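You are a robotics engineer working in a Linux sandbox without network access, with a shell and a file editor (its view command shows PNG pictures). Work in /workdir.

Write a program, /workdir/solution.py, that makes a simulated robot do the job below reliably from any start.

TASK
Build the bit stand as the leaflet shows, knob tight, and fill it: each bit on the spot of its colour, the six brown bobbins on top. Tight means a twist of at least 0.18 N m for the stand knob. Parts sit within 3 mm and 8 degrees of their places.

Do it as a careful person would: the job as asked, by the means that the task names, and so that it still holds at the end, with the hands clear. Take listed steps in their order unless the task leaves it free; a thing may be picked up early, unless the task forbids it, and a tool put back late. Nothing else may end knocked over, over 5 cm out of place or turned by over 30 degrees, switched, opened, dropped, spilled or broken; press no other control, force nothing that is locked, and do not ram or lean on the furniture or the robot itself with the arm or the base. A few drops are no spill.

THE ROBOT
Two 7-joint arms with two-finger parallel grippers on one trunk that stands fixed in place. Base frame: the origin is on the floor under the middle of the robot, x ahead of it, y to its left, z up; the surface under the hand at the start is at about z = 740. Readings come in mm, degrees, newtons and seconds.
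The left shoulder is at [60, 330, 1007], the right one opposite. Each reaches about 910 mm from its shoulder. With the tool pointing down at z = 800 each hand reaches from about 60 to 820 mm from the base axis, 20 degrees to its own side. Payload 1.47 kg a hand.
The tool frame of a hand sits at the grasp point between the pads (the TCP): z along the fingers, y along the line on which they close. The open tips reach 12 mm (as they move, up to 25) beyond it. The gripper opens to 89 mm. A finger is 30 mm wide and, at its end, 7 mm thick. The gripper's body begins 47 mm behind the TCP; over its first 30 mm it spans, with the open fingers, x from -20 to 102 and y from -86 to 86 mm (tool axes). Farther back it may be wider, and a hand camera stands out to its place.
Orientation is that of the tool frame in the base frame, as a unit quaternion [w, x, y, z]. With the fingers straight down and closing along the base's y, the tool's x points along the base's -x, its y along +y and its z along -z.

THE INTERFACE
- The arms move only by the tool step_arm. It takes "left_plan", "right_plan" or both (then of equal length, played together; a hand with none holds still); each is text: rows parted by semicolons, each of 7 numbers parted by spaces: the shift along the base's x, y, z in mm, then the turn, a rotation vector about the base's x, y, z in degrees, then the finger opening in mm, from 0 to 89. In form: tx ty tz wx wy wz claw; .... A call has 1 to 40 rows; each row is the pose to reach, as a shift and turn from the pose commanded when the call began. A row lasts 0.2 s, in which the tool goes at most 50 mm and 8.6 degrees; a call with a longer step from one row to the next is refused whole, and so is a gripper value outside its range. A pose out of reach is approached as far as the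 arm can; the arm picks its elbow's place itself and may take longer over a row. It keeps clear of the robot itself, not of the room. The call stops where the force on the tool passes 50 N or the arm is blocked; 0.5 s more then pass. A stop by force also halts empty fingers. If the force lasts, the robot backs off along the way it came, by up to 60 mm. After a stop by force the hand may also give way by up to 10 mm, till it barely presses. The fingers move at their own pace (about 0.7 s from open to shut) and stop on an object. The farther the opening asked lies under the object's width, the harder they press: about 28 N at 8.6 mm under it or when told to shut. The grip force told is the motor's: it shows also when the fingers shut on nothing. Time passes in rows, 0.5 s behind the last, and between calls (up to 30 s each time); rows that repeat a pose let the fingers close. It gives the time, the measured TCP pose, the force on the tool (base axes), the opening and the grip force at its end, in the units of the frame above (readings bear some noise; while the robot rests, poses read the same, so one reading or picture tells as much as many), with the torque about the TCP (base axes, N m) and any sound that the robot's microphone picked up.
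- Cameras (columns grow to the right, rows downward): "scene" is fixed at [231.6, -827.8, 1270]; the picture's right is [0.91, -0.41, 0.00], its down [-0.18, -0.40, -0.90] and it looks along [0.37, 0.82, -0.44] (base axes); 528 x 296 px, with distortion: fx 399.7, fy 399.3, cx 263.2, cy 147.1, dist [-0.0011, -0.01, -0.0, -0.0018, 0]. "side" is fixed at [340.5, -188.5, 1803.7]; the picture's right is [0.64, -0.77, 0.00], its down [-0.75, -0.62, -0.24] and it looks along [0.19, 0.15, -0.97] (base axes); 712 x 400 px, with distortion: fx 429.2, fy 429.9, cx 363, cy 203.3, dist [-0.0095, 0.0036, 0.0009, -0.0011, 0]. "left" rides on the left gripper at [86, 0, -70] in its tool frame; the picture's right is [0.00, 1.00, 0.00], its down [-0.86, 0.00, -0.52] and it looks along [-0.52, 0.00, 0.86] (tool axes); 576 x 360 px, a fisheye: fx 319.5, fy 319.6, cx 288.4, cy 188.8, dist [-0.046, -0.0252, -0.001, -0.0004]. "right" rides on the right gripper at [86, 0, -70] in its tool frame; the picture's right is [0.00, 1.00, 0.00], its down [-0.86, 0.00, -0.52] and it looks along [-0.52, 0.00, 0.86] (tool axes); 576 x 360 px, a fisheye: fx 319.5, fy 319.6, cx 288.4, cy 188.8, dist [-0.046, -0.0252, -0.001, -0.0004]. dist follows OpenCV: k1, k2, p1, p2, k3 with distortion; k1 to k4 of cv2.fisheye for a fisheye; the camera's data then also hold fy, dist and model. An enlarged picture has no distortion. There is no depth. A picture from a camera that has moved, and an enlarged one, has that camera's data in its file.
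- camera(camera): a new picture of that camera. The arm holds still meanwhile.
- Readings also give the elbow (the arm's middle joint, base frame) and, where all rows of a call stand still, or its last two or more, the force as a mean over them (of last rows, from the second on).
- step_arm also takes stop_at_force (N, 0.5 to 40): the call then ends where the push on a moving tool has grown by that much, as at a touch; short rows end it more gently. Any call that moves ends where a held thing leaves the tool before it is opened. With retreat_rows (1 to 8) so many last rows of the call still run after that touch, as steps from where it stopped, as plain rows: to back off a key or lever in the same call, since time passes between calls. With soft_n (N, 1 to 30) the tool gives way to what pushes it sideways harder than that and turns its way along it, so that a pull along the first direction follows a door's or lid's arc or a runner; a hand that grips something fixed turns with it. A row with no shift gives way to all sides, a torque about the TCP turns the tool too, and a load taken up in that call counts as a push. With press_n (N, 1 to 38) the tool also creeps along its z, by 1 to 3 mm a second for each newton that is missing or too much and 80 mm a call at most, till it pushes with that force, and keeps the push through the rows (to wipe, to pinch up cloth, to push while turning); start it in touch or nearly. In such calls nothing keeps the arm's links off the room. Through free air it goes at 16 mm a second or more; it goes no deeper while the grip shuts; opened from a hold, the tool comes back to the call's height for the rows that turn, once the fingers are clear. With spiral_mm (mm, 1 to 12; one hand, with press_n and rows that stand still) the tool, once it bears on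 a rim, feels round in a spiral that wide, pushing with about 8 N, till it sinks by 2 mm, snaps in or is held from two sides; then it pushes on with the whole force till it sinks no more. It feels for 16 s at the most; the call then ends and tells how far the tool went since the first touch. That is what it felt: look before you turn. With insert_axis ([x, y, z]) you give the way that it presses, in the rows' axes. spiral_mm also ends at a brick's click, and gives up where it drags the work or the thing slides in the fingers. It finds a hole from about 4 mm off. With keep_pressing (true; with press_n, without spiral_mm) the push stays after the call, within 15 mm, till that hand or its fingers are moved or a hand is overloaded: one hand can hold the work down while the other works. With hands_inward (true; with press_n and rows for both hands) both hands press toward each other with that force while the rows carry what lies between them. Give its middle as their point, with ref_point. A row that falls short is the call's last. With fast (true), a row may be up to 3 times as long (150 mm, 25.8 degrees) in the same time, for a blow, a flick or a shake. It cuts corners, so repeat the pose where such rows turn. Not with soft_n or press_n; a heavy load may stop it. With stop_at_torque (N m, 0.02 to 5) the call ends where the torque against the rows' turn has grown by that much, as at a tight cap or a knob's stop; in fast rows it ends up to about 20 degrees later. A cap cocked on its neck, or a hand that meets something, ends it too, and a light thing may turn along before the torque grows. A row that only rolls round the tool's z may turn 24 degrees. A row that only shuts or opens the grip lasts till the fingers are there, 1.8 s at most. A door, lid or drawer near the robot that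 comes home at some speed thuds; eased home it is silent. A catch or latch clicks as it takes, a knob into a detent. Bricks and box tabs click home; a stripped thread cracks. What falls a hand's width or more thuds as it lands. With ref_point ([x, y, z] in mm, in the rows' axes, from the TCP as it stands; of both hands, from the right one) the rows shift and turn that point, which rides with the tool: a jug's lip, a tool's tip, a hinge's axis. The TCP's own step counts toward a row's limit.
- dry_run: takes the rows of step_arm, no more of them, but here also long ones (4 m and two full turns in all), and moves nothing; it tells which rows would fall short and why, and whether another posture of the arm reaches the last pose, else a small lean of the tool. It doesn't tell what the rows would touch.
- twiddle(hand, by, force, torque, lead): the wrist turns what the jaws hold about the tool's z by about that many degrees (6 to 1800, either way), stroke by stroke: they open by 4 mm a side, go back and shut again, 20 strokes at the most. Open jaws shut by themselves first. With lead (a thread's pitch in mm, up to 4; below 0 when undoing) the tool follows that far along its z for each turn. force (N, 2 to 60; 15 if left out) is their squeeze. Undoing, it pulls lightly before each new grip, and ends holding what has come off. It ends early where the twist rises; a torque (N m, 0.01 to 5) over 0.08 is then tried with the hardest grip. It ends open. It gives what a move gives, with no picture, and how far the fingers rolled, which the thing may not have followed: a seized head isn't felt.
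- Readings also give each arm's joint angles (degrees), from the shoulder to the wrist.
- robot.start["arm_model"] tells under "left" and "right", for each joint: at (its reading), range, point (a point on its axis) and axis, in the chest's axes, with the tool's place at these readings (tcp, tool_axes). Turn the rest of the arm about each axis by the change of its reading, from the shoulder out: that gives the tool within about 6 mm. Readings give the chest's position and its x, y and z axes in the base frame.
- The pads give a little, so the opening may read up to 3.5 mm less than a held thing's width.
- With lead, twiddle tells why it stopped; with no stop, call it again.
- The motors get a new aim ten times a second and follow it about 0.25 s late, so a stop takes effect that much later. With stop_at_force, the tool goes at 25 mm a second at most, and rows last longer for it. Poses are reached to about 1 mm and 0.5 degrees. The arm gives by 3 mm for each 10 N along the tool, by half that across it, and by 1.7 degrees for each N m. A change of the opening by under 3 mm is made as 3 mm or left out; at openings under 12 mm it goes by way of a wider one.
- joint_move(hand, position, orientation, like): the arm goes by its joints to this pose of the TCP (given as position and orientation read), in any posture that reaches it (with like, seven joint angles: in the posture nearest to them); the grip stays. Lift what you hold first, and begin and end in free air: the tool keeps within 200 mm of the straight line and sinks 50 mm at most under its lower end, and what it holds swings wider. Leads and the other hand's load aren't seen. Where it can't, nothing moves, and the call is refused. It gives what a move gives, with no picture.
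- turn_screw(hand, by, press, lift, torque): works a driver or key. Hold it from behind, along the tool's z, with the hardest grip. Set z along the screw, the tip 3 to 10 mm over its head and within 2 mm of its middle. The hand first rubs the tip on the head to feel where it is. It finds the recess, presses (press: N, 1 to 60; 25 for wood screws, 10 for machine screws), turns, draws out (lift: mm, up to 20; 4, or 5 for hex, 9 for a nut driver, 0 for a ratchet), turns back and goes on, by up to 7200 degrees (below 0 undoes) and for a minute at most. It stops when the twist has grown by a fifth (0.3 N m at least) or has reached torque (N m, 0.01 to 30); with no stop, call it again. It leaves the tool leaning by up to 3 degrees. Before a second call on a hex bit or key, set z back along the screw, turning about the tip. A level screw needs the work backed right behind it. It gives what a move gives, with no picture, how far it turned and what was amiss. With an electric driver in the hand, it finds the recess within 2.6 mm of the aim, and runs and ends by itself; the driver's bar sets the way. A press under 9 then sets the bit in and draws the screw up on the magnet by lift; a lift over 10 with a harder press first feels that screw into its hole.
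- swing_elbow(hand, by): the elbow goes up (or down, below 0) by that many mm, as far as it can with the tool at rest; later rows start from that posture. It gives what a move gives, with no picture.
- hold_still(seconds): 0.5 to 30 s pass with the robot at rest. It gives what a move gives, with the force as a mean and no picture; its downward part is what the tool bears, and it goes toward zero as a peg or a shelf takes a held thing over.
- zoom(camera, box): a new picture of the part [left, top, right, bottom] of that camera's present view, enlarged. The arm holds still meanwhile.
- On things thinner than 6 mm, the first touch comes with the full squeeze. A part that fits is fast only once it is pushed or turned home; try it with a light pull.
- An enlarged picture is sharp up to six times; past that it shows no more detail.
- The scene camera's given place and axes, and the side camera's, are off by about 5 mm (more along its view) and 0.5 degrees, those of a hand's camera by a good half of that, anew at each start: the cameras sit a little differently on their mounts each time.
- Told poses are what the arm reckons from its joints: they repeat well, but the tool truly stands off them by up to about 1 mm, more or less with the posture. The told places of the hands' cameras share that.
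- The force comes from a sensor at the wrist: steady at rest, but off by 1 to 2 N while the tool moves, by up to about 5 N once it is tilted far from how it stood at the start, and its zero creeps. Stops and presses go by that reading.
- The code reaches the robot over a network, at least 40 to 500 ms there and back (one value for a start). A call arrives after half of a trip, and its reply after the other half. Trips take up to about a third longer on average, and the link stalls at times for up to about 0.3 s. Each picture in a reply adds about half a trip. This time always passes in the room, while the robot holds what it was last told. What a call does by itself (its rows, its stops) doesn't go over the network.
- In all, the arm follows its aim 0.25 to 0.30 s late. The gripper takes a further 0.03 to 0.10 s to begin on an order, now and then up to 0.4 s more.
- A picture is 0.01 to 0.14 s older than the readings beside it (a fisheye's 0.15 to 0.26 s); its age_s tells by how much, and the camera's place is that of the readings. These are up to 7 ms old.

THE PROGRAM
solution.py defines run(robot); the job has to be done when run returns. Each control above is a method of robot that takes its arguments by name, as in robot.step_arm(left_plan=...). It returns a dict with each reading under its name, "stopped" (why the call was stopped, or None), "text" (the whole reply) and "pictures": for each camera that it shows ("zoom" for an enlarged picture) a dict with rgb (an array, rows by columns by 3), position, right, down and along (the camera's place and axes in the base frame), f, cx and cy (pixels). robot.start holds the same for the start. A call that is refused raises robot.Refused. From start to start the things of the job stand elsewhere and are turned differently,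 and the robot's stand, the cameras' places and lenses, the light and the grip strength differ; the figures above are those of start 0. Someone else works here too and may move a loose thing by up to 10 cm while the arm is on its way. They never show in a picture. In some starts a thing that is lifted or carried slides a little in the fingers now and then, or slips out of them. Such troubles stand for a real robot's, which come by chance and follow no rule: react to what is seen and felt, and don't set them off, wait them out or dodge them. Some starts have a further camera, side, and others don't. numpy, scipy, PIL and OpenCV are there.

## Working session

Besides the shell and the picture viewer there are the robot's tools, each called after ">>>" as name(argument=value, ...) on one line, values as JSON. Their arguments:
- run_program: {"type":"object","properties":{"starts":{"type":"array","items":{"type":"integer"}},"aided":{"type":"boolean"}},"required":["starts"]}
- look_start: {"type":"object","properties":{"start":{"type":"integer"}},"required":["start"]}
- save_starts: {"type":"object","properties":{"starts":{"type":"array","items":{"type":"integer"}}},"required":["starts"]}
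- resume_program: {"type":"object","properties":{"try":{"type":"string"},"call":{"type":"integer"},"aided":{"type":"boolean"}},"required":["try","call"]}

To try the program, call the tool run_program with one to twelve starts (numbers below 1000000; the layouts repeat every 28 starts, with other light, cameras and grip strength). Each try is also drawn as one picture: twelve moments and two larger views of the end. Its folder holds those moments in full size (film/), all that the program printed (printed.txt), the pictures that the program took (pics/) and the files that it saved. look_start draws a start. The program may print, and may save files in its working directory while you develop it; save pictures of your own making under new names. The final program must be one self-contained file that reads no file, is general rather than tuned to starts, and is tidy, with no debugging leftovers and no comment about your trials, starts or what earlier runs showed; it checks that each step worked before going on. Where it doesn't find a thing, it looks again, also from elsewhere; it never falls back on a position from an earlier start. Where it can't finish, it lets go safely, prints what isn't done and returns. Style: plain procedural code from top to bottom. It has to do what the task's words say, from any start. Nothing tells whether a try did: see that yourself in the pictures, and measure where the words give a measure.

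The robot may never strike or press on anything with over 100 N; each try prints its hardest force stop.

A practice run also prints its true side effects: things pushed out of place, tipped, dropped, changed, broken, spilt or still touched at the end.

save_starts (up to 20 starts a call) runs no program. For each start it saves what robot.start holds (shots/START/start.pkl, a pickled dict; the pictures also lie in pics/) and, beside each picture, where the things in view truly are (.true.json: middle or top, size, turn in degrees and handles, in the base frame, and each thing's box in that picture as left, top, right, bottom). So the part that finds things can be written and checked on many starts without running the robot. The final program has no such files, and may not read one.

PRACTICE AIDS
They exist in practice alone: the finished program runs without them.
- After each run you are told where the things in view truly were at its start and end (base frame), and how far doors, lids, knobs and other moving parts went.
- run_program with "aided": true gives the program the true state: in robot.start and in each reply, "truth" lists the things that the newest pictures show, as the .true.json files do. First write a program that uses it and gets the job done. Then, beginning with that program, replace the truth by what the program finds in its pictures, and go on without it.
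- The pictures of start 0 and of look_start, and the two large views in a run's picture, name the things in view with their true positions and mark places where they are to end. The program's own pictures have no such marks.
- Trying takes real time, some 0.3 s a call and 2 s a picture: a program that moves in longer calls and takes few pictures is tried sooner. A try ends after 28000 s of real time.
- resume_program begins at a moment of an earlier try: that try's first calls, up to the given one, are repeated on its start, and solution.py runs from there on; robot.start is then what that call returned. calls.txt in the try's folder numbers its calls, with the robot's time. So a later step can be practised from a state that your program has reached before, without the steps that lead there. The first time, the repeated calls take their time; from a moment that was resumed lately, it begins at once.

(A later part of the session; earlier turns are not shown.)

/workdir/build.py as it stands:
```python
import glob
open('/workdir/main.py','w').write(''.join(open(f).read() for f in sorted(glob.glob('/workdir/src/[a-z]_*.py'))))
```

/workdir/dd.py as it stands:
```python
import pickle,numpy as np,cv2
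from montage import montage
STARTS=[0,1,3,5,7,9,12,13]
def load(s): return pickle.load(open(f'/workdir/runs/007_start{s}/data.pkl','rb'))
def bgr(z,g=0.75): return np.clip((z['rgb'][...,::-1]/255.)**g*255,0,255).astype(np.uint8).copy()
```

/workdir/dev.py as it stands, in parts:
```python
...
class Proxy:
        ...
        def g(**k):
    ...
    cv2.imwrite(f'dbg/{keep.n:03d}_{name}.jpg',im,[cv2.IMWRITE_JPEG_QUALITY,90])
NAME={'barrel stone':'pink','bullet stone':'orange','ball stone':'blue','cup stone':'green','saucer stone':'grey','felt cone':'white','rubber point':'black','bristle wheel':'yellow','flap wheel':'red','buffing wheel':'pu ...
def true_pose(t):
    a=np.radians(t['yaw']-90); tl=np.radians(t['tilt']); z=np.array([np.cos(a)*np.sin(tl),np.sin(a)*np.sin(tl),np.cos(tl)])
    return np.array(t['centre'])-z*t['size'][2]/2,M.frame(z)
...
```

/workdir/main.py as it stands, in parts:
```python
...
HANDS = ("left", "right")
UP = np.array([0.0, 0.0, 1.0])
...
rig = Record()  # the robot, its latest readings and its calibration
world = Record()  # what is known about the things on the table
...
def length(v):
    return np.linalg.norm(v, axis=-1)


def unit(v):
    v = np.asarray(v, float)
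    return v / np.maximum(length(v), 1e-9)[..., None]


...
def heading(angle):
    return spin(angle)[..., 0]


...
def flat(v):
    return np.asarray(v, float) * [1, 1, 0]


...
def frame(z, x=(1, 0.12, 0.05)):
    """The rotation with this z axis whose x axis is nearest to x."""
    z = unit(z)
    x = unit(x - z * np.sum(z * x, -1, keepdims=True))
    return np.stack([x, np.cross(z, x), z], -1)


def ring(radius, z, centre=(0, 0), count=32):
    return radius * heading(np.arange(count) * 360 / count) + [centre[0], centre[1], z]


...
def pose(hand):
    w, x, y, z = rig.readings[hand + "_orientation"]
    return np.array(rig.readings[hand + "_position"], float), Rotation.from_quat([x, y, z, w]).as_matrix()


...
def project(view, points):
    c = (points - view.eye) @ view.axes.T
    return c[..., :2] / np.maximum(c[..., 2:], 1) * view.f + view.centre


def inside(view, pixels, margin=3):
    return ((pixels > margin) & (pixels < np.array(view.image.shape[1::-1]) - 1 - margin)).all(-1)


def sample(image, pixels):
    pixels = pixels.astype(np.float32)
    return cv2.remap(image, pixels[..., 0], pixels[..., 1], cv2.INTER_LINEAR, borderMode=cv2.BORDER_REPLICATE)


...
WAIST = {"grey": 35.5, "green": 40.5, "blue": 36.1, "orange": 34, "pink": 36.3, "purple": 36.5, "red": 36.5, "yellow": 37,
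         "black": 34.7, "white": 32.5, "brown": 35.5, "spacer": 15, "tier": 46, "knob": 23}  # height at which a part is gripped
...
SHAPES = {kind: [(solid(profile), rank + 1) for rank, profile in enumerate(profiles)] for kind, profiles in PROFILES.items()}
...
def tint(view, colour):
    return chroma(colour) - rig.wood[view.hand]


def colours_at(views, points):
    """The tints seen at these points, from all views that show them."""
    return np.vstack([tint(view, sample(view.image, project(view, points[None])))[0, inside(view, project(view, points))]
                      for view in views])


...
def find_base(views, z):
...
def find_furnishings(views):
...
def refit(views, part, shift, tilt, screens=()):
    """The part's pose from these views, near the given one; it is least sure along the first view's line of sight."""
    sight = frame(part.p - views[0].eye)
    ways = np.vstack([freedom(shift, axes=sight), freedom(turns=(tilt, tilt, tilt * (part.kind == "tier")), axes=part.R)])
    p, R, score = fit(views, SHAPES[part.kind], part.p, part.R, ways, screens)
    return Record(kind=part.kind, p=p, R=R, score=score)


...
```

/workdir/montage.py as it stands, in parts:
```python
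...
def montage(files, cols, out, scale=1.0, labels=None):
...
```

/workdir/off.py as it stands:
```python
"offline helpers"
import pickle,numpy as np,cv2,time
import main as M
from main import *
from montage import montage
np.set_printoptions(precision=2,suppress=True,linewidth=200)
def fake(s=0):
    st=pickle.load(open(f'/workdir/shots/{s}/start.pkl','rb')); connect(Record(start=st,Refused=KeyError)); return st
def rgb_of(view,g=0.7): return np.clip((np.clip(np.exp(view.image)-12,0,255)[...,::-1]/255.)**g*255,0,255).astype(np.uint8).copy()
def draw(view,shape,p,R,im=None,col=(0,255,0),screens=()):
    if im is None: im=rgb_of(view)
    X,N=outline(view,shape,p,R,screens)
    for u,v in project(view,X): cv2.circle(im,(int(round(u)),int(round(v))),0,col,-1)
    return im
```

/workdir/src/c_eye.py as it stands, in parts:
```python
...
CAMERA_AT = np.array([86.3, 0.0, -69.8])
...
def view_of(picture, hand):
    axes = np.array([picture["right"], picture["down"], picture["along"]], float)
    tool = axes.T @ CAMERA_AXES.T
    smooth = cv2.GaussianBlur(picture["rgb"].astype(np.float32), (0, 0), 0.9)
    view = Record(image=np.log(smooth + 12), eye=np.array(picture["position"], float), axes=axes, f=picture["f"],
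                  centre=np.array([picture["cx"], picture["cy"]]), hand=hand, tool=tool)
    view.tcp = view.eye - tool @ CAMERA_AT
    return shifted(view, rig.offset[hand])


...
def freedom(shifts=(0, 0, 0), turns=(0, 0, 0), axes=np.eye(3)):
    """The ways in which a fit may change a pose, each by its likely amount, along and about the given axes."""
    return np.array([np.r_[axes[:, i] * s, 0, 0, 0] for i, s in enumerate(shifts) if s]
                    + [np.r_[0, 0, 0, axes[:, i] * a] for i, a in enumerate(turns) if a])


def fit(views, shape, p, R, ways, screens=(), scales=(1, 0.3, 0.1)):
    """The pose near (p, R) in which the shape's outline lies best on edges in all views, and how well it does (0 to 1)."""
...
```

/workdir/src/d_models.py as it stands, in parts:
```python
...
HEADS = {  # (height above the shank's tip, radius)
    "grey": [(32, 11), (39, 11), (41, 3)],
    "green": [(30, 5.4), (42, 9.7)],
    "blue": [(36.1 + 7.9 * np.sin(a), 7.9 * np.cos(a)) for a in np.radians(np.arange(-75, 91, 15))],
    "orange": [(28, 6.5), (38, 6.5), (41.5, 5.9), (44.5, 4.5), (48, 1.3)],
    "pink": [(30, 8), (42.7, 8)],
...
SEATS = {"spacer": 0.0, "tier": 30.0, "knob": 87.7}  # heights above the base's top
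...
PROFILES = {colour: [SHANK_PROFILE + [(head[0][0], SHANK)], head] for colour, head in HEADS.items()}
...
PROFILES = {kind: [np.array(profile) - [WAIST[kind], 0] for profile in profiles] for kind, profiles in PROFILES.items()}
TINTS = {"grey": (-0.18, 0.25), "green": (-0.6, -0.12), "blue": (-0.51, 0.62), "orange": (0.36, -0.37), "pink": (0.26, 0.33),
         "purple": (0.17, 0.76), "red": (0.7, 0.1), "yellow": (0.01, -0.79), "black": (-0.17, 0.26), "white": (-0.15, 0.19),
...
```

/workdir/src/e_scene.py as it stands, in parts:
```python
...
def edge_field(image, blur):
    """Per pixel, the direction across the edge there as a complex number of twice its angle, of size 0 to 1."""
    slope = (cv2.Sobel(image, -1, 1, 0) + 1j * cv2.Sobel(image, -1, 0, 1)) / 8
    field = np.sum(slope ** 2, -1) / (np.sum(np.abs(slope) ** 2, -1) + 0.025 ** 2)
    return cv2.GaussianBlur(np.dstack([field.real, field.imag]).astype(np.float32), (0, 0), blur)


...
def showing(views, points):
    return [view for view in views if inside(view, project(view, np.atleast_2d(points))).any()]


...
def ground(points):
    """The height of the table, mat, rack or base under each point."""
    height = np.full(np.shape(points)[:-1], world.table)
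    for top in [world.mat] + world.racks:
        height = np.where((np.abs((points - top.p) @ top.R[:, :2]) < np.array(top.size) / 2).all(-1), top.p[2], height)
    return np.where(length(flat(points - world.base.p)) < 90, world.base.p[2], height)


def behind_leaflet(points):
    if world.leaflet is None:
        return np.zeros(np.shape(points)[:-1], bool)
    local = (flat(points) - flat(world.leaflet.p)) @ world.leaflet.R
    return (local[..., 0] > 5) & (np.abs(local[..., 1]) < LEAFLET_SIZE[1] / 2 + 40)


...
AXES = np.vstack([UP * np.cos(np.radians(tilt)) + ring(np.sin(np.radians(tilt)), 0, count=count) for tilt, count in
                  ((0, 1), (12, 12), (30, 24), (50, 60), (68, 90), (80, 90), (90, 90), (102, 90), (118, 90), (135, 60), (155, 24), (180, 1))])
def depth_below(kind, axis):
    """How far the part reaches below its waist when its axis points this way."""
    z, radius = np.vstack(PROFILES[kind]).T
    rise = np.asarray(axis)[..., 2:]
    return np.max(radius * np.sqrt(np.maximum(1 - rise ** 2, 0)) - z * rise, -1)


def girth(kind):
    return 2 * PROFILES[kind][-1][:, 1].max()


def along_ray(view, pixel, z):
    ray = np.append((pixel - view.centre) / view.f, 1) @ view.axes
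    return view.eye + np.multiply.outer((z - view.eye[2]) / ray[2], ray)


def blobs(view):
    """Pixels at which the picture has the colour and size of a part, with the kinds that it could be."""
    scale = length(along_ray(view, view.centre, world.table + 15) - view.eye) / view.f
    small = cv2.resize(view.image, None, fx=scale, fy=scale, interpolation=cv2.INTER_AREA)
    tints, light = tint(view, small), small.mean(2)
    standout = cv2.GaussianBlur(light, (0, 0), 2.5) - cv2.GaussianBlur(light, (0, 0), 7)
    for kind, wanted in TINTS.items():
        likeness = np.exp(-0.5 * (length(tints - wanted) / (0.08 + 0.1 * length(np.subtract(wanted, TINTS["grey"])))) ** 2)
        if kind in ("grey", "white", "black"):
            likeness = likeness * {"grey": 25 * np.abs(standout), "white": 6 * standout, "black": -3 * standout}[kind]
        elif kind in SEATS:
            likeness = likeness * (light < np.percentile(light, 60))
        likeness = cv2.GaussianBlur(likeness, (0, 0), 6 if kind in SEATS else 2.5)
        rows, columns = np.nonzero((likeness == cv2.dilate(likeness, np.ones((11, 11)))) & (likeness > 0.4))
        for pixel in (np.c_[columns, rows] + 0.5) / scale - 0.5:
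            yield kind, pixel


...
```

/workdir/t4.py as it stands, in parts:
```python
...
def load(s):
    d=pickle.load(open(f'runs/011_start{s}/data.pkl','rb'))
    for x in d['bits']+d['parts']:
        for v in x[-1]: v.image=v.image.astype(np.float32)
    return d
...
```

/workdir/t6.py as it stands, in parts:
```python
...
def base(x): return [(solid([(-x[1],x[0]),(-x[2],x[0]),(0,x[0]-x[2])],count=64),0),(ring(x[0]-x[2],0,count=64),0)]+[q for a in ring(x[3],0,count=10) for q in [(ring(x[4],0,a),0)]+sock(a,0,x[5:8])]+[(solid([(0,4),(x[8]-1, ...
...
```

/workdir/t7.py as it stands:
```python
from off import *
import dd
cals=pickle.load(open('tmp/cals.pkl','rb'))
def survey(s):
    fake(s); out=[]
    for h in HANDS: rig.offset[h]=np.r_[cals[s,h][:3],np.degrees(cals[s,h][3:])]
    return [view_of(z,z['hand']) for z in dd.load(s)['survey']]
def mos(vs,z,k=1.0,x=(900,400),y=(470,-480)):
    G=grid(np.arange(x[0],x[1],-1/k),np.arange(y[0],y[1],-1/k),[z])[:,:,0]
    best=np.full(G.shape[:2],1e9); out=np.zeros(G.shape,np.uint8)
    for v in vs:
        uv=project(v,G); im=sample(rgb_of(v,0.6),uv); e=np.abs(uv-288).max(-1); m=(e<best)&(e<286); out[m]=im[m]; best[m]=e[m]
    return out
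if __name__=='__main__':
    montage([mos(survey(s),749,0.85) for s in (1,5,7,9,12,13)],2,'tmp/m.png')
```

View /workdir/tmp/m.png

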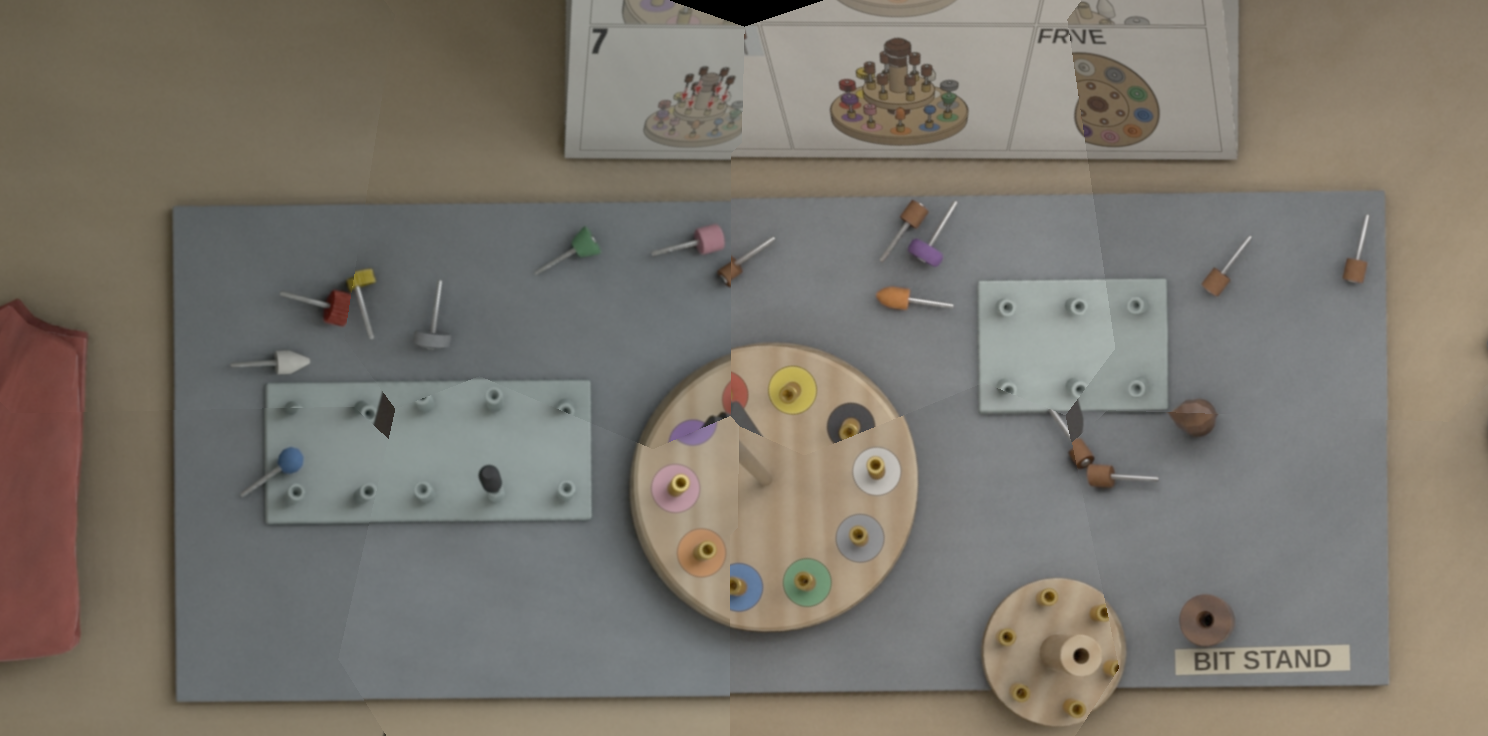

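```bash
cd /workdir; cat > t11.py <<'E'
from t7 import *
import dev,sys,collections
W={}
def setup(s):
    vs=survey(s); find_base(vs,770)
    for h in HANDS:
        rig.wood[h]=np.zeros(2); c=colours_at([v for v in vs if v.hand==h],world.base.p+ring(35,0)); rig.wood[h]=np.median(c,0)
    find_furnishings(vs)
    W[s]=(dict(vars(world)),dict(rig.wood))
    return vs,dd.load(s)['truth']
if __name__=='__main__':
  S=collections.defaultdict(list)
  for s in dd.STARTS:
    vs,T=setup(s); print(s,rig.wood,np.median(colours_at(vs,world.mat.p+ring(130,0,count=100)),0))
    for t in T:
        if t['name'] in dev.NAME: k=dev.NAME[t['name']]; tip,R=dev.true_pose(t); g=tip+R[:,2]*WAIST[k]
        elif 'spacer' in t['name']: k='spacer'; g=np.array(t['centre']); R=dev.true_pose(t)[1]
        else: continue
        for v in vs:
            if not inside(v,project(v,g),25): continue
            q=refit([v],Record(kind=k,p=g,R=R),(2,2,0),3)
            if q.score<0.55: continue
            P=project(v,SHAPES[k][-1][0]@q.R.T+q.p); c=P.mean(0); P=np.vstack([c+(P[::3]-c)*f for f in (.25,.5,.7)])
            col=sample(v.image,P[None])[0]; lev=np.median(v.image[::8,::8].mean(2))
            S[k].append(np.r_[np.median(tint(v,col),0),np.percentile(col.mean(1),[20,50,80])-lev,q.score])
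  pickle.dump(W,open('tmp/worlds.pkl','wb'))
  for k,a in S.items(): a=np.array(a); print(k,len(a),'med',np.median(a,0),'min',a.min(0),'max',a.max(0))
E
python t11.py
```

```text
0 {'left': array([ 0.11, -0.25]), 'right': array([ 0.07, -0.22])} [-0.2   0.27]
1 {'left': array([ 0.14, -0.23]), 'right': array([ 0.19, -0.27])} [-0.2   0.26]
3 {'left': array([ 0.13, -0.22]), 'right': array([ 0.14, -0.22])} [-0.2   0.26]
5 {'left': array([ 0.19, -0.27]), 'right': array([ 0.13, -0.24])} [-0.21  0.27]
7 {'left': array([ 0.1, -0.2]), 'right': array([ 0.1, -0.2])} [-0.2   0.26]
9 {'left': array([ 0.14, -0.25]), 'right': array([ 0.12, -0.23])} [-0.2   0.26]
12 {'left': array([ 0.18, -0.33]), 'right': array([ 0.16, -0.28])} [-0.19  0.26]
13 {'left': array([ 0.1 , -0.24]), 'right': array([ 0.11, -0.23])} [-0.21  0.28]
pink 12 med [0.26 0.32 0.07 0.17 0.22 0.77] min [-0.21  0.24 -0.74 -0.53 -0.38  0.56] max [0.28 0.34 0.26 0.33 0.37 0.88]
orange 9 med [ 0.36 -0.38 -0.26 -0.12 -0.08  0.81] min [ 0.35 -0.41 -0.44 -0.33 -0.23  0.76] max [ 0.38 -0.35  0.01  0.07  0.1   0.86]
blue 9 med [-0.52  0.61 -0.23 -0.13 -0.03  0.8 ] min [-0.53  0.58 -0.47 -0.22 -0.11  0.72] max [-0.49  0.64 -0.15 -0.04  0.03  0.84]
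green 8 med [-0.59 -0.13 -0.38 -0.26 -0.21  0.74] min [-0.62 -0.15 -0.73 -0.37 -0.33  0.66] max [-0.55 -0.11 -0.18 -0.06  0.12  0.84]
grey 12 med [-0.17  0.24 -0.22 -0.09 -0.02  0.72] min [-0.19  0.22 -0.69 -0.49 -0.42  0.66] max [-0.14  0.26  0.04  0.09  0.14  0.79]
white 12 med [-0.14  0.17  0.45  0.5   0.56  0.85] min [-0.16  0.16  0.31  0.43  0.5   0.72] max [-0.11  0.2   0.65  0.7   0.73  0.88]
black 10 med [-0.16  0.24 -1.09 -0.98 -0.87  0.88] min [-0.21  0.23 -1.23 -1.08 -0.99  0.63] max [-0.13  0.28 -0.25 -0.22 -0.16  0.94]
yellow 14 med [ 0.   -0.83 -0.28 -0.16 -0.06  0.82] min [-0.03 -0.88 -0.7  -0.33 -0.16  0.75] max [ 0.03 -0.75 -0.13 -0.02  0.08  0.88]
red 12 med [ 0.71  0.08 -0.69 -0.61 -0.53  0.81] min [ 0.65  0.06 -0.84 -0.75 -0.71  0.63] max [ 0.75  0.12 -0.38 -0.34  0.03  0.86]
purple 6 med [ 0.18  0.76 -0.24 -0.14 -0.09  0.75] min [ 0.17  0.75 -0.39 -0.3  -0.22  0.66] max [ 0.21  0.79 -0.13 -0.03  0.02  0.81]
spacer 11 med [ 0.08  0.09 -1.03 -0.54 -0.45  0.77] min [ 0.04 -0.06 -1.4  -0.62 -0.55  0.71] max [ 0.18  0.14 -0.56 -0.42 -0.33  0.81]
brown 32 med [ 0.23 -0.1  -0.48 -0.41 -0.36  0.8 ] min [-0.02 -0.13 -0.85 -0.66 -0.63  0.69] max [ 0.26  0.15 -0.14  0.09  0.68  0.87]
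```

```bash
cd /workdir; python - <<'E'
s=open('src/e_scene.py').read()
i=s.index('def blobs(view):')
s=s[:i]+'''def placed(part, points):
    return points @ part.R.T + part.p


def bodies(part):
    return [placed(part, points) for points, _ in SHAPES[part.kind]]


def likeness(view, kind, colours):
    """How well (0 to 1) colours of this view suit a kind of part."""
    spread = 0.08 + 0.1 * length(np.subtract(TINTS[kind], TINTS["grey"]))
    darkest, lightest = SHADES.get(kind, (-1.2, 0.7))
    light = colours.mean(-1) - view.level
    return np.exp(-0.5 * (length(tint(view, colours) - TINTS[kind]) / spread) ** 4) * (light > darkest) * (light < lightest)


def sheen(middle, one_side, other_side):
    """How much (0 to 1) the middle looks like a steel shank between its sides."""
    excess = np.maximum(middle[..., 2] - np.maximum(one_side[..., 2], other_side[..., 2]), 0)
    return excess / (excess + 0.08)


def peaks(values, size, least):
    rows, columns = np.nonzero((values == cv2.dilate(values, np.ones((size, size)))) & (values > least))
    return np.c_[columns, rows]


def hints(view):
    """Kinds and pixels of possible parts: patches of their colour, and the ends of bright thin lines."""
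    scale = length(along_ray(view, view.centre, world.table + 15) - view.eye) / view.f
    small = cv2.resize(view.image, None, fx=scale, fy=scale, interpolation=cv2.INTER_AREA)
    likes = {kind: likeness(view, kind, small).astype(np.float32) for kind in TINTS}
    found = []
    for kind, like in likes.items():
        core = 0.3 * girth(kind) if kind in SEATS else 2.2
        patch = cv2.GaussianBlur(like, (0, 0), core) - cv2.GaussianBlur(like, (0, 0), 14)
        found += [(kind, pixel) for pixel in peaks(patch, 11, 0.3 if kind in SEATS else 0.55)]
    ways = heading(np.arange(0, 180, 6))[:, :2]
    lines = []
    for x, y in ways:
        sides = [cv2.warpAffine(small, np.array([[1, 0, k * y], [0, 1, -k * x]]), small.shape[1::-1], borderMode=cv2.BORDER_REPLICATE) for k in (-3, 3)]
        stroke = cv2.line(np.zeros((27, 27), np.float32), (round(13 - 12 * x), round(13 - 12 * y)), (round(13 + 12 * x), round(13 + 12 * y)), 1)
        lines.append(cv2.filter2D(sheen(small, *sides), -1, stroke / stroke.sum()))
    lines = np.array(lines)
    for column, row in peaks(lines.max(0), 13, 0.4):
        for side in (-1, 1):
            path = [column, row] + side * np.outer(np.arange(17, 25), ways[lines[:, row, column].argmax()])
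            shares = {kind: sample(likes[kind], path[None]).mean() for kind in HEADS}
            found += [(kind, path.mean(0)) for kind, share in shares.items() if share > 0.5]
    return [(kind, (pixel + 0.5) / scale - 0.5) for kind, pixel in found]


def best_axis(view, field, kind, pixel):
    """Tries all the ways in which a part at this pixel could rest; gives the one whose silhouette lies best on edges."""
    floor = ground(along_ray(view, pixel, world.table + 15))
    waists = along_ray(view, pixel, floor + depth_below(kind, AXES))
    axes = frame(AXES, view.eye - waists)
    points, tangents = [], []
    for profile in PROFILES[kind]:
        heights = np.linspace(profile[0, 0] + 1, profile[-1, 0] - 1, 8)
        for side in (-1, 1):
            flank = [np.c_[0 * heights, side * np.interp(heights + k, *profile.T), heights + k] for k in (0, 0.1)]
            points, tangents = points + [flank[0]], tangents + [flank[1] - flank[0]]
    for z, radius in PROFILES[kind][-1][[0, -1]]:
        rim = ring(radius, z, count=int(radius) + 2)
        points, tangents = points + [rim], tangents + [np.cross(UP, unit(flat(rim))) * 0.1]
    places = waists[:, None] + np.vstack(points) @ axes.transpose(0, 2, 1)
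    pixels = project(view, places)
    way = unit(project(view, places + np.vstack(tangents) @ axes.transpose(0, 2, 1)) - pixels) @ [1, 1j]
    score = -np.mean(((sample(field, pixels) @ [1, 1j]) * way.conj() ** 2).real * inside(view, pixels), 1)
    if kind in HEADS:
        score += shank_sheen(view, kind, waists, AXES).mean(1) / 2
    return Record(kind=kind, p=waists[score.argmax()], R=frame(AXES[score.argmax()]), score=score.max())


def shank_sheen(view, kind, waists, axes):
    """For rows of poses of a bit, the sheen along its shank; a neutral 0.3 where that is out of sight."""
    heights = np.linspace(3, HEADS[kind][0][0] - 2, 10) - WAIST[kind]
    line = waists[:, None] + heights[:, None] * axes[:, None]
    across = np.cross(axes, unit(view.eye - waists))
    pixels = [project(view, line + k * unit(across)[:, None]) for k in (0, -3, 3)]
    facing = np.sum(axes * unit(view.eye - waists), 1, keepdims=True)
    bare = (heights[-1] + 2 - heights) * length(across)[:, None] > facing * girth(kind) / 2
    return np.where(bare & inside(view, pixels[0]), sheen(*(sample(view.image, row) for row in pixels)), 0.3)


def credit(view, part):
    """How well (0 to 1) the colour of the part's head and the sheen of its shank bear out this pose."""
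    rim = project(view, bodies(part)[-1])
    pixels = np.vstack([rim.mean(0) * (1 - share) + rim * share for share in (0.4, 0.6, 0.8)])
    colour = np.mean(np.where(inside(view, pixels), likeness(view, part.kind, sample(view.image, pixels[None])[0]), 0.4))
    shank = shank_sheen(view, part.kind, part.p[None], part.R[None, :, 2]).mean() if part.kind in HEADS else 1
    return min(1, 1.25 * colour) * min(1, 0.25 + 1.5 * shank)


def refit(views, part, shift, tilt, screens=()):
    """The part's pose from these views, near the given one; it is least sure along the first view's line of sight."""
    sight = frame(part.p - views[0].eye)
    ways = np.vstack([freedom(shift, axes=sight), freedom(turns=(tilt, tilt, tilt * (part.kind == "tier")), axes=part.R)])
    p, R, score = fit(views, SHAPES[part.kind], part.p, part.R, ways, screens)
    return Record(kind=part.kind, p=p, R=R, score=score)


def detect(views):
    """All bits, spacers and knobs that these views show, the surest first."""
    guesses = []
    for view in views:
        field = edge_field(view.image, 0.8 * view.f / (view.eye[2] - world.table))
        for kind, pixel in hints(view):
            if inside(view, pixel, 12) and not behind_leaflet(along_ray(view, pixel, world.table)):
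                guesses.append((best_axis(view, field, kind, pixel), view))
    found = []
    for guess, view in sorted(guesses, key=lambda entry: -entry[0].score):
        if guess.score > 0.3 and not any(length(part.p - guess.p) < 8 and part.score > 0.65 for part in found):
            seeing = [view] + [v for v in showing(views, guess.p) if v is not view and v.hand == view.hand]
            part = refit(seeing, guess, (1.5, 1.5, 4 * (len(seeing) > 1)), 6)
            part.score *= np.mean([credit(v, part) for v in seeing])
            found.append(part)
    parts = []
    for part in sorted(found, key=lambda part: -part.score):
        if part.score > 0.3 and all(length(part.p - kept.p) > 0.4 * (girth(part.kind) + girth(kept.kind)) for kept in parts):
            parts.append(part)
    return parts
'''
open('src/e_scene.py','w').write(s)
s=open('src/d_models.py').read()
s=s.replace('''TINTS = {"grey": (-0.18, 0.25)''','''SHADES = {"grey": (-0.6, 0.25), "white": (0.25, 2), "black": (-3, -0.55), "brown": (-1.2, 0), "spacer": (-3, -0.15), "knob": (-3, -0.15)}
TINTS = {"grey": (-0.17, 0.24)''')
open('src/d_models.py','w').write(s)
s=open('src/c_eye.py').read()
s=s.replace('''    view.tcp = view.eye - tool @ CAMERA_AT
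''','''    view.tcp, view.level = view.eye - tool @ CAMERA_AT, np.median(view.image[::8, ::8].mean(2))
''')
open('src/c_eye.py','w').write(s)
E
python build.py
cat > t9.py <<'E'
from t7 import *
import dev,sys
W=pickle.load(open('tmp/worlds.pkl','rb'))
def setup(s):
    vs=survey(s); vars(world).update(W[s][0]); rig.wood.update(W[s][1]); return vs,dd.load(s)['truth']
def show(vs,P,k=1.0):
    x,y=(880,420),(450,-480); im=mos(vs,755,k,x,y)
    uv=lambda p:(int((y[0]-p[1])*k),int((x[0]-p[0])*k))
    for p in P:
        c=(0,255,0) if p.score>.6 else (0,255,255) if p.score>.45 else (0,0,255)
        cv2.line(im,uv(p.p),uv(p.p-p.R[:,2]*WAIST[p.kind]),c,1); cv2.circle(im,uv(p.p),2,c,-1)
        cv2.putText(im,f'{p.kind[:3]}{p.score*100:.0f}',uv(p.p+[8,-8,0]),0,0.4,c,1)
    return im
if __name__=='__main__':
  ims=[]
  for s in [int(a) for a in sys.argv[1:]] or dd.STARTS:
    vs,T=setup(s); t=time.time(); P=detect(vs); used=set(); o='%d %.1fs '%(s,time.time()-t)
    for t in T:
        if t['name'] in dev.NAME: k=dev.NAME[t['name']]; tip,R=dev.true_pose(t); g=tip+R[:,2]*WAIST[k]
        elif 'spacer' in t['name']: k='spacer'; g=np.array(t['centre']); R=dev.true_pose(t)[1]
        else: continue
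        m=[(length(p.p-g),i) for i,p in enumerate(P) if p.kind==k and length(flat(p.p-g))<12]
        if m: d,i=min(m); used.add(i); o+=f'{k[:3]} {P[i].score*100:.0f}/{d:.0f}/{np.degrees(length(P[i].R[:,2]-R[:,2])):.0f} '
        else: o+=f'MISS {k} {g.round()} '
    print(o,len(P)); ims.append(show(vs,P))
  montage(ims,2,'tmp/m.png')
E
python t9.py 0 1 3 5
```

```text
0 5.9s pin 88/2/1 ora 76/4/3 blu 78/2/0 gre 67/4/45 gre 71/1/3 whi 77/3/27 bla 90/1/2 yel 77/3/2 red 78/2/1 pur 80/1/0 MISS spacer [ 534. -290.  764.] bro 79/2/4 bro 80/8/18 bro 37/2/60  31
1 5.8s pin 80/8/17 ora 84/1/1 blu 73/3/2 gre 62/6/36 gre 71/3/9 whi 47/3/1 bla 66/1/3 yel 83/5/0 red 64/8/11 MISS purple [ 750. -144.  760.] MISS spacer [ 493. -306.  764.] bro 77/3/20 bro 47/1/0 bro 85/1/2  32
3 5.3s pin 57/2/7 ora 80/3/29 blu 80/2/5 gre 76/2/2 gre 67/2/4 whi 30/2/8 bla 85/2/5 MISS yellow [734. 326. 759.] red 83/1/0 MISS purple [ 595. -171.  760.] MISS spacer [ 523. -277.  764.] bro 76/2/3 bro 74/3/1 bro 67/1/2  30
5 6.2s pin 80/2/1 ora 84/1/1 blu 79/3/11 MISS green [551. 194. 758.] gre 56/2/16 whi 80/5/13 MISS black [564. 202. 755.] yel 83/0/3 red 72/3/15 pur 55/2/1 MISS spacer [ 433. -258.  754.] bro 79/3/14 bro 60/1/5 bro 45/2/4  26
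```

View /workdir/tmp/m.png

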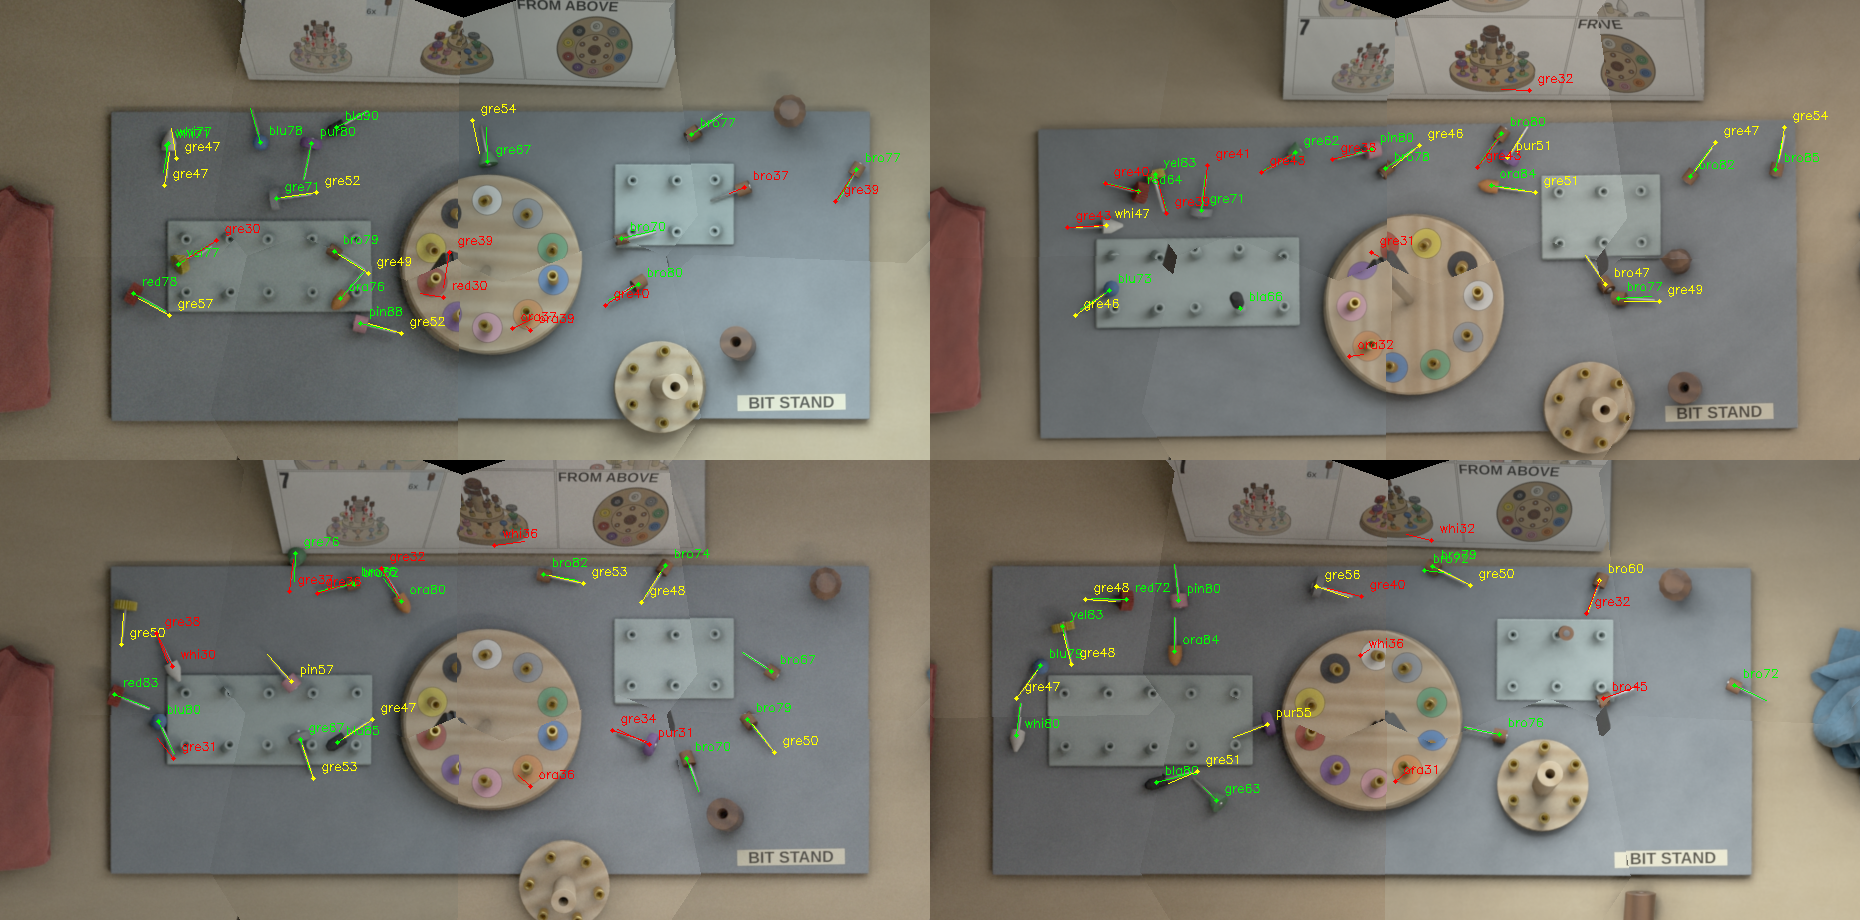

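```bash
cd /workdir; cat > t12.py <<'E'
from t9 import *
ims=[]
for s,k,g in ((0,'spacer',[534,-290,764]),(1,'purple',[750,-144,760]),(3,'yellow',[734,326,759]),(3,'purple',[595,-171,760]),(5,'brown',[700,-185,788]),(3,'white',[678,275,760])):
    vs,T=setup(s); g=np.array(g,float)
    for v in showing(vs,g):
        field = edge_field(v.image, 0.8 * v.f / (v.eye[2] - world.table)); uv=project(v,g); im=rgb_of(v)
        for kk,px in hints(v):
            if length(px-uv)<25 and kk==k:
                a=best_axis(v,field,kk,px); b=refit([v],a,(1.5,1.5,0),6); print(s,kk,px-uv,'%.2f %.2f %.2f'%(a.score,b.score,credit(v,b)),a.R[:,2],b.R[:,2]); draw(v,SHAPES[kk],b.p,b.R,im)
        ims.append(cv2.resize(cv2.getRectSubPix(im,(150,150),tuple(map(float,uv))),None,fx=2,fy=2))
montage(ims,5,'tmp/m.png')
E
python t12.py
```

```text
3 yellow [-7.41 -3.14] 0.48 0.44 0.16 [0. 0. 1.] [0.01 0.04 1.  ]
3 yellow [12.26  0.43] 0.43 0.43 0.35 [ 0.65 -0.29 -0.71] [ 0.74 -0.26 -0.62]
3 yellow [ 1.79 -0.26] 0.95 0.55 0.49 [ 0.7  -0.07 -0.71] [ 0.76 -0.1  -0.65]
3 white [-2.58  7.48] 0.69 0.82 1.00 [-0.82 -0.44  0.37] [-0.89 -0.4   0.2 ]
3 white [-3.76 14.14] 0.83 0.82 1.00 [-0.78 -0.41 -0.47] [-0.79 -0.43 -0.43]
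3 white [0.53 5.6 ] 0.56 0.60 0.61 [0.43 0.25 0.87] [0.4  0.24 0.89]
```

View /workdir/tmp/m.png

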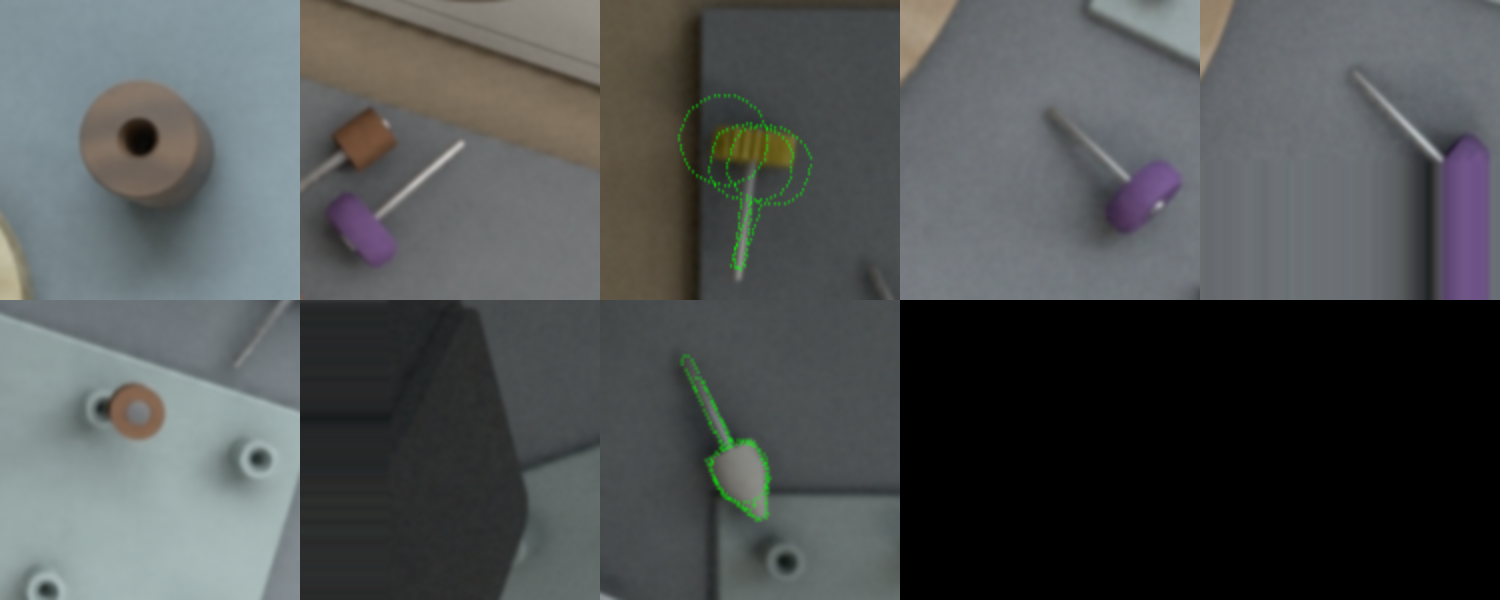

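```bash
cd /workdir; cat > t12.py <<'E'
from t9 import *
vs,T=setup(3)
for t in T:
    if t['name'] in('bristle wheel','buffing wheel'): print(t)
t=[t for t in T if t['name']=='bristle wheel'][0]; tip,R=dev.true_pose(t); g=tip+R[:,2]*37
v=showing(vs,g)[0]; field = edge_field(v.image, 0.8 * v.f / (v.eye[2] - world.table))
print(R[:,2],v.eye,g)
A=M.AXES.copy()
for px in (project(v,g),project(v,g)+[1.8,-.3]):
  for ax in [A[i] for i in np.argsort(-A@R[:,2])[:4]]+[R[:,2]]:
    M.AXES=ax[None]; a=best_axis(v,field,'yellow',px); print(ax,a.p,'%.2f'%a.score,shank_sheen(v,'yellow',a.p[None],ax[None]).mean())
b=refit([v],Record(kind='yellow',p=g,R=R),(1.5,1.5,0),6); print(b)
im=draw(v,SHAPES['yellow'],b.p,b.R); f=np.clip(length(field)*255,0,255).astype(np.uint8)
montage([cv2.resize(cv2.getRectSubPix(x,(150,150),tuple(map(float,px))),None,fx=3,fy=3) for x in (im,np.dstack([f]*3))],2,'tmp/m.png')
E
python t12.py
```

```text
{'name': 'bristle wheel', 'centre': [718.0, 328.0, 759.0], 'size': [21.0, 21.0, 41.0], 'yaw': 83.0, 'tilt': 90, 'foot_top_z': [746.0, 772.0]}
{'name': 'buffing wheel', 'centre': [601.0, -185.0, 756.0], 'size': [22.0, 22.0, 41.0], 'yaw': -159.0, 'tilt': 75, 'foot_top_z': [737.0, 774.0]}
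[ 0.99 -0.12  0.  ] [ 709.96  337.85 1095.52] [734.38 325.99 759.  ]
[ 0.99 -0.14  0.  ] [734.39 325.97 758.79] 0.43 0.03359284
[ 1.   -0.07  0.  ] [734.39 325.97 758.79] 0.92 0.87416905
[ 0.98 -0.21  0.  ] [734.39 325.97 758.79] 0.30 0.0
[1. 0. 0.] [734.39 325.97 758.79] 0.65 0.5100497
[ 0.99 -0.12  0.  ] [734.39 325.97 758.79] 0.61 0.3385013
[ 0.99 -0.14  0.  ] [734.56 324.98 758.79] 0.93 0.8275512
[ 1.   -0.07  0.  ] [734.56 324.98 758.79] 0.91 0.8335983
[ 0.98 -0.21  0.  ] [734.56 324.98 758.79] 0.48 0.18090226
[1. 0. 0.] [734.56 324.98 758.79] 0.51 0.28612787
[ 0.99 -0.12  0.  ] [734.56 324.98 758.79] 0.98 0.8814829
namespace(kind='yellow', p=array([734.85, 324.86, 759.07]), R=array([[ 0.11, -0.02,  0.99],
       [ 0.97, -0.2 , -0.11],
       [ 0.2 ,  0.98, -0.  ]]), score=0.8497788906097412)
```

View /workdir/tmp/m.png

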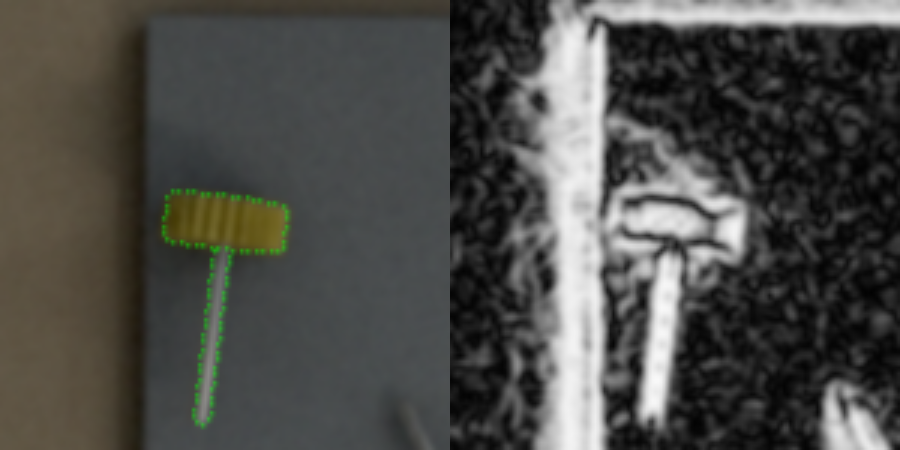

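```bash
cd /workdir; python - <<'E'
s=open('src/e_scene.py').read()
i=s.index('def best_axis(view, field')
s=s[:i]+'''def shank_sheen(view, kind, waists, axes):
    """For rows of poses of a bit, the mean sheen along its shank; a neutral 0.3 where that is out of sight."""
    heights = np.linspace(3, HEADS[kind][0][0] - 2, 10) - WAIST[kind]
    line = waists[:, None] + heights[:, None] * axes[:, None]
    across = np.cross(axes, unit(view.eye - waists))
    pixels = [project(view, line + k * unit(across)[:, None]) for k in (0, -3, 3)]
    facing = np.sum(axes * unit(view.eye - waists), 1, keepdims=True)
    bare = (heights[-1] + 2 - heights) * length(across)[:, None] > facing * girth(kind) / 2
    return np.where(bare & inside(view, pixels[0]), sheen(*(sample(view.image, row) for row in pixels)), 0.3).mean(1)


def credit(view, kind, waists, axes):
    """For rows of poses, how well (0 to 1) the view bears them out: the part's colour just inside its rim, another outside."""
    z, radius = np.vstack(PROFILES[kind][kind in HEADS:]).T
    sight = frame(waists - view.eye)
    around = (sight @ ring(1, 0, count=16).T).transpose(0, 2, 1)
    rise = np.sum(around * axes[:, None], -1, keepdims=True)
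    k = np.argmax(z * rise + radius * np.sqrt(np.maximum(1 - rise ** 2, 0)), -1)[..., None]
    rim = z[k] * axes[:, None] + radius[k] * unit(around - rise * axes[:, None])
    rim, around = (np.hstack([v, (v + np.roll(v, 1, 1)) / 2]) for v in (rim, around))
    pixels = [project(view, waists[:, None] + rim + step * around) for step in (-1.6, 1.6)]
    within, without = (sample(view.image, row) for row in pixels)
    contrast = length(within - without)
    marks = likeness(view, kind, within) * contrast / (contrast + 0.15) * (1 - 0.5 * likeness(view, kind, without) * (kind != "grey"))
    head = np.where(inside(view, pixels[1]), marks, 0.25).mean(1)
    return np.sqrt(head * (0.15 + 0.85 * shank_sheen(view, kind, waists, axes))) if kind in HEADS else head


def best_axis(views, kind, pixel):
    """Tries all the ways in which a part at this pixel of the first view could rest, and gives the likeliest."""
    floor = ground(along_ray(views[0], pixel, world.table + 15))
    waists = along_ray(views[0], pixel, floor + depth_below(kind, AXES))
    usual = (np.abs(AXES[:, 2] - 0.1) < 0.3) | (np.abs(AXES[:, 2]) == 1)
    score = np.mean([credit(view, kind, waists, AXES) for view in views], 0) * (1 + 0.15 * usual)
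    return Record(kind=kind, p=waists[score.argmax()], R=frame(AXES[score.argmax()]), score=score.max())


def refit(views, part, shift, tilt, screens=()):
    """The part's pose from these views, near the given one; it is least sure along the first view's line of sight."""
    sight = frame(part.p - views[0].eye)
    ways = np.vstack([freedom(shift, axes=sight), freedom(turns=(tilt, tilt, tilt * (part.kind == "tier")), axes=part.R)])
    p, R, score = fit(views, SHAPES[part.kind], part.p, part.R, ways, screens)
    return Record(kind=part.kind, p=p, R=R, score=score)


def same_place(one, another):
    """Whether two guesses claim the same head or the same shank."""
    middles = [placed(part, PROFILES[part.kind][0][:, 0].mean() * UP) for part in (one, another)]
    reach = 0.35 * (girth(one.kind) + girth(another.kind))
    return length(flat(one.p - another.p)) < reach or (
        length(flat(middles[0] - middles[1])) < 14 and abs(np.cross(one.R[:, 2], another.R[:, 2])[2]) < 0.15
        and abs(np.cross(one.R[:, 2], middles[0] - middles[1])[2]) < 3 and one.R[:, 2] @ another.R[:, 2] < 0)


def detect(views):
    """All bits, spacers and knobs that these views show, the surest first."""
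    guesses = []
    for view in views:
        for kind, pixel in hints(view):
            point = along_ray(view, pixel, world.table + 15)
            if inside(view, pixel, 8) and not behind_leaflet(point):
                seeing = [view] + [v for v in views if v is not view and v.hand == view.hand and in_plain_view(v, point)]
                guesses.append((best_axis(seeing, kind, pixel), seeing))
    parts = []
    for guess, seeing in sorted(guesses, key=lambda entry: -entry[0].score):
        if guess.score > 0.25 and not any(same_place(part, guess) and part.score > 0.65 for part in parts):
            part = refit(seeing, guess, (1.5, 1.5, 4 * (len(seeing) > 1)), 6)
            part.score = np.sqrt(part.score * np.mean([credit(v, part.kind, part.p[None], part.R[None, :, 2]) for v in seeing]))
            parts.append(part)
    parts.sort(key=lambda part: -part.score)
    return [part for i, part in enumerate(parts) if part.score > 0.45 and not any(same_place(part, surer) for surer in parts[:i])]
'''
s=s.replace('''        core = 0.3 * girth(kind) if kind in SEATS else 2.2
        patch = cv2.GaussianBlur(like, (0, 0), core) - cv2.GaussianBlur(like, (0, 0), 14)
        found += [(kind, pixel) for pixel in peaks(patch, 11, 0.3 if kind in SEATS else 0.55)]''','''        core = 8 if kind in SEATS else 3
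        patch = cv2.GaussianBlur(like, (0, 0), core) - cv2.GaussianBlur(like, (0, 0), 3 * core + 3)
        found += [(kind, pixel) for pixel in peaks(patch, 11, 0.4)]''')
s=s.replace('''def hints(view):''','''def in_plain_view(view, point):
    """Whether the point lies well inside the picture and not behind the fingers."""
    ray = unit(point - view.eye) @ view.tool
    return inside(view, project(view, point), 30) and ray[0] > -0.6


def hints(view):''')
open('src/e_scene.py','w').write(s)
s=open('src/d_models.py').read()
s=s.replace('"brown": (-1.2, 0)','"brown": (-1.2, 0.3)')
open('src/d_models.py','w').write(s)
s=open('t9.py').read()
s=s.replace("p.score>.6 else","p.score>.65 else").replace("p.score>.45","p.score>.55").replace("length(flat(p.p-g))<12","length(flat(p.p-g))<(40 if k=='purple' else 12)")
open('t9.py','w').write(s)
E
python build.py; python t9.py 0 1 3 5
```

```text
0 7.5s pin 86/1/3 ora 78/2/11 blu 78/1/1 gre 73/2/4 gre 72/1/7 whi 76/3/27 bla 85/1/2 yel 75/1/36 red 84/1/9 pur 80/1/3 MISS spacer [ 534. -290.  764.] bro 80/1/2 bro 69/2/1 bro 57/1/1  24
1 8.4s pin 77/3/0 ora 78/2/4 blu 81/2/6 gre 57/6/39 gre 68/3/9 whi 72/5/32 bla 76/1/3 yel 78/5/1 red 75/5/14 pur 81/32/115 MISS spacer [ 493. -306.  764.] bro 74/1/1 bro 73/1/1 bro 78/2/4  25
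3 6.9s pin 62/2/4 ora 80/4/43 blu 81/3/4 gre 66/3/15 gre 73/2/8 whi 76/2/31 bla 86/2/1 yel 78/1/1 red 80/1/1 pur 66/28/102 MISS spacer [ 523. -277.  764.] bro 68/3/8 bro 71/3/1 bro 74/1/4  24
5 10.3s pin 81/2/1 ora 79/1/4 blu 79/3/11 MISS green [551. 194. 758.] gre 68/2/4 whi 79/6/19 MISS black [564. 202. 755.] yel 69/1/2 red 72/2/1 pur 65/2/4 MISS spacer [ 433. -258.  754.] bro 83/4/0 bro 58/2/5 bro 65/3/1  21
```

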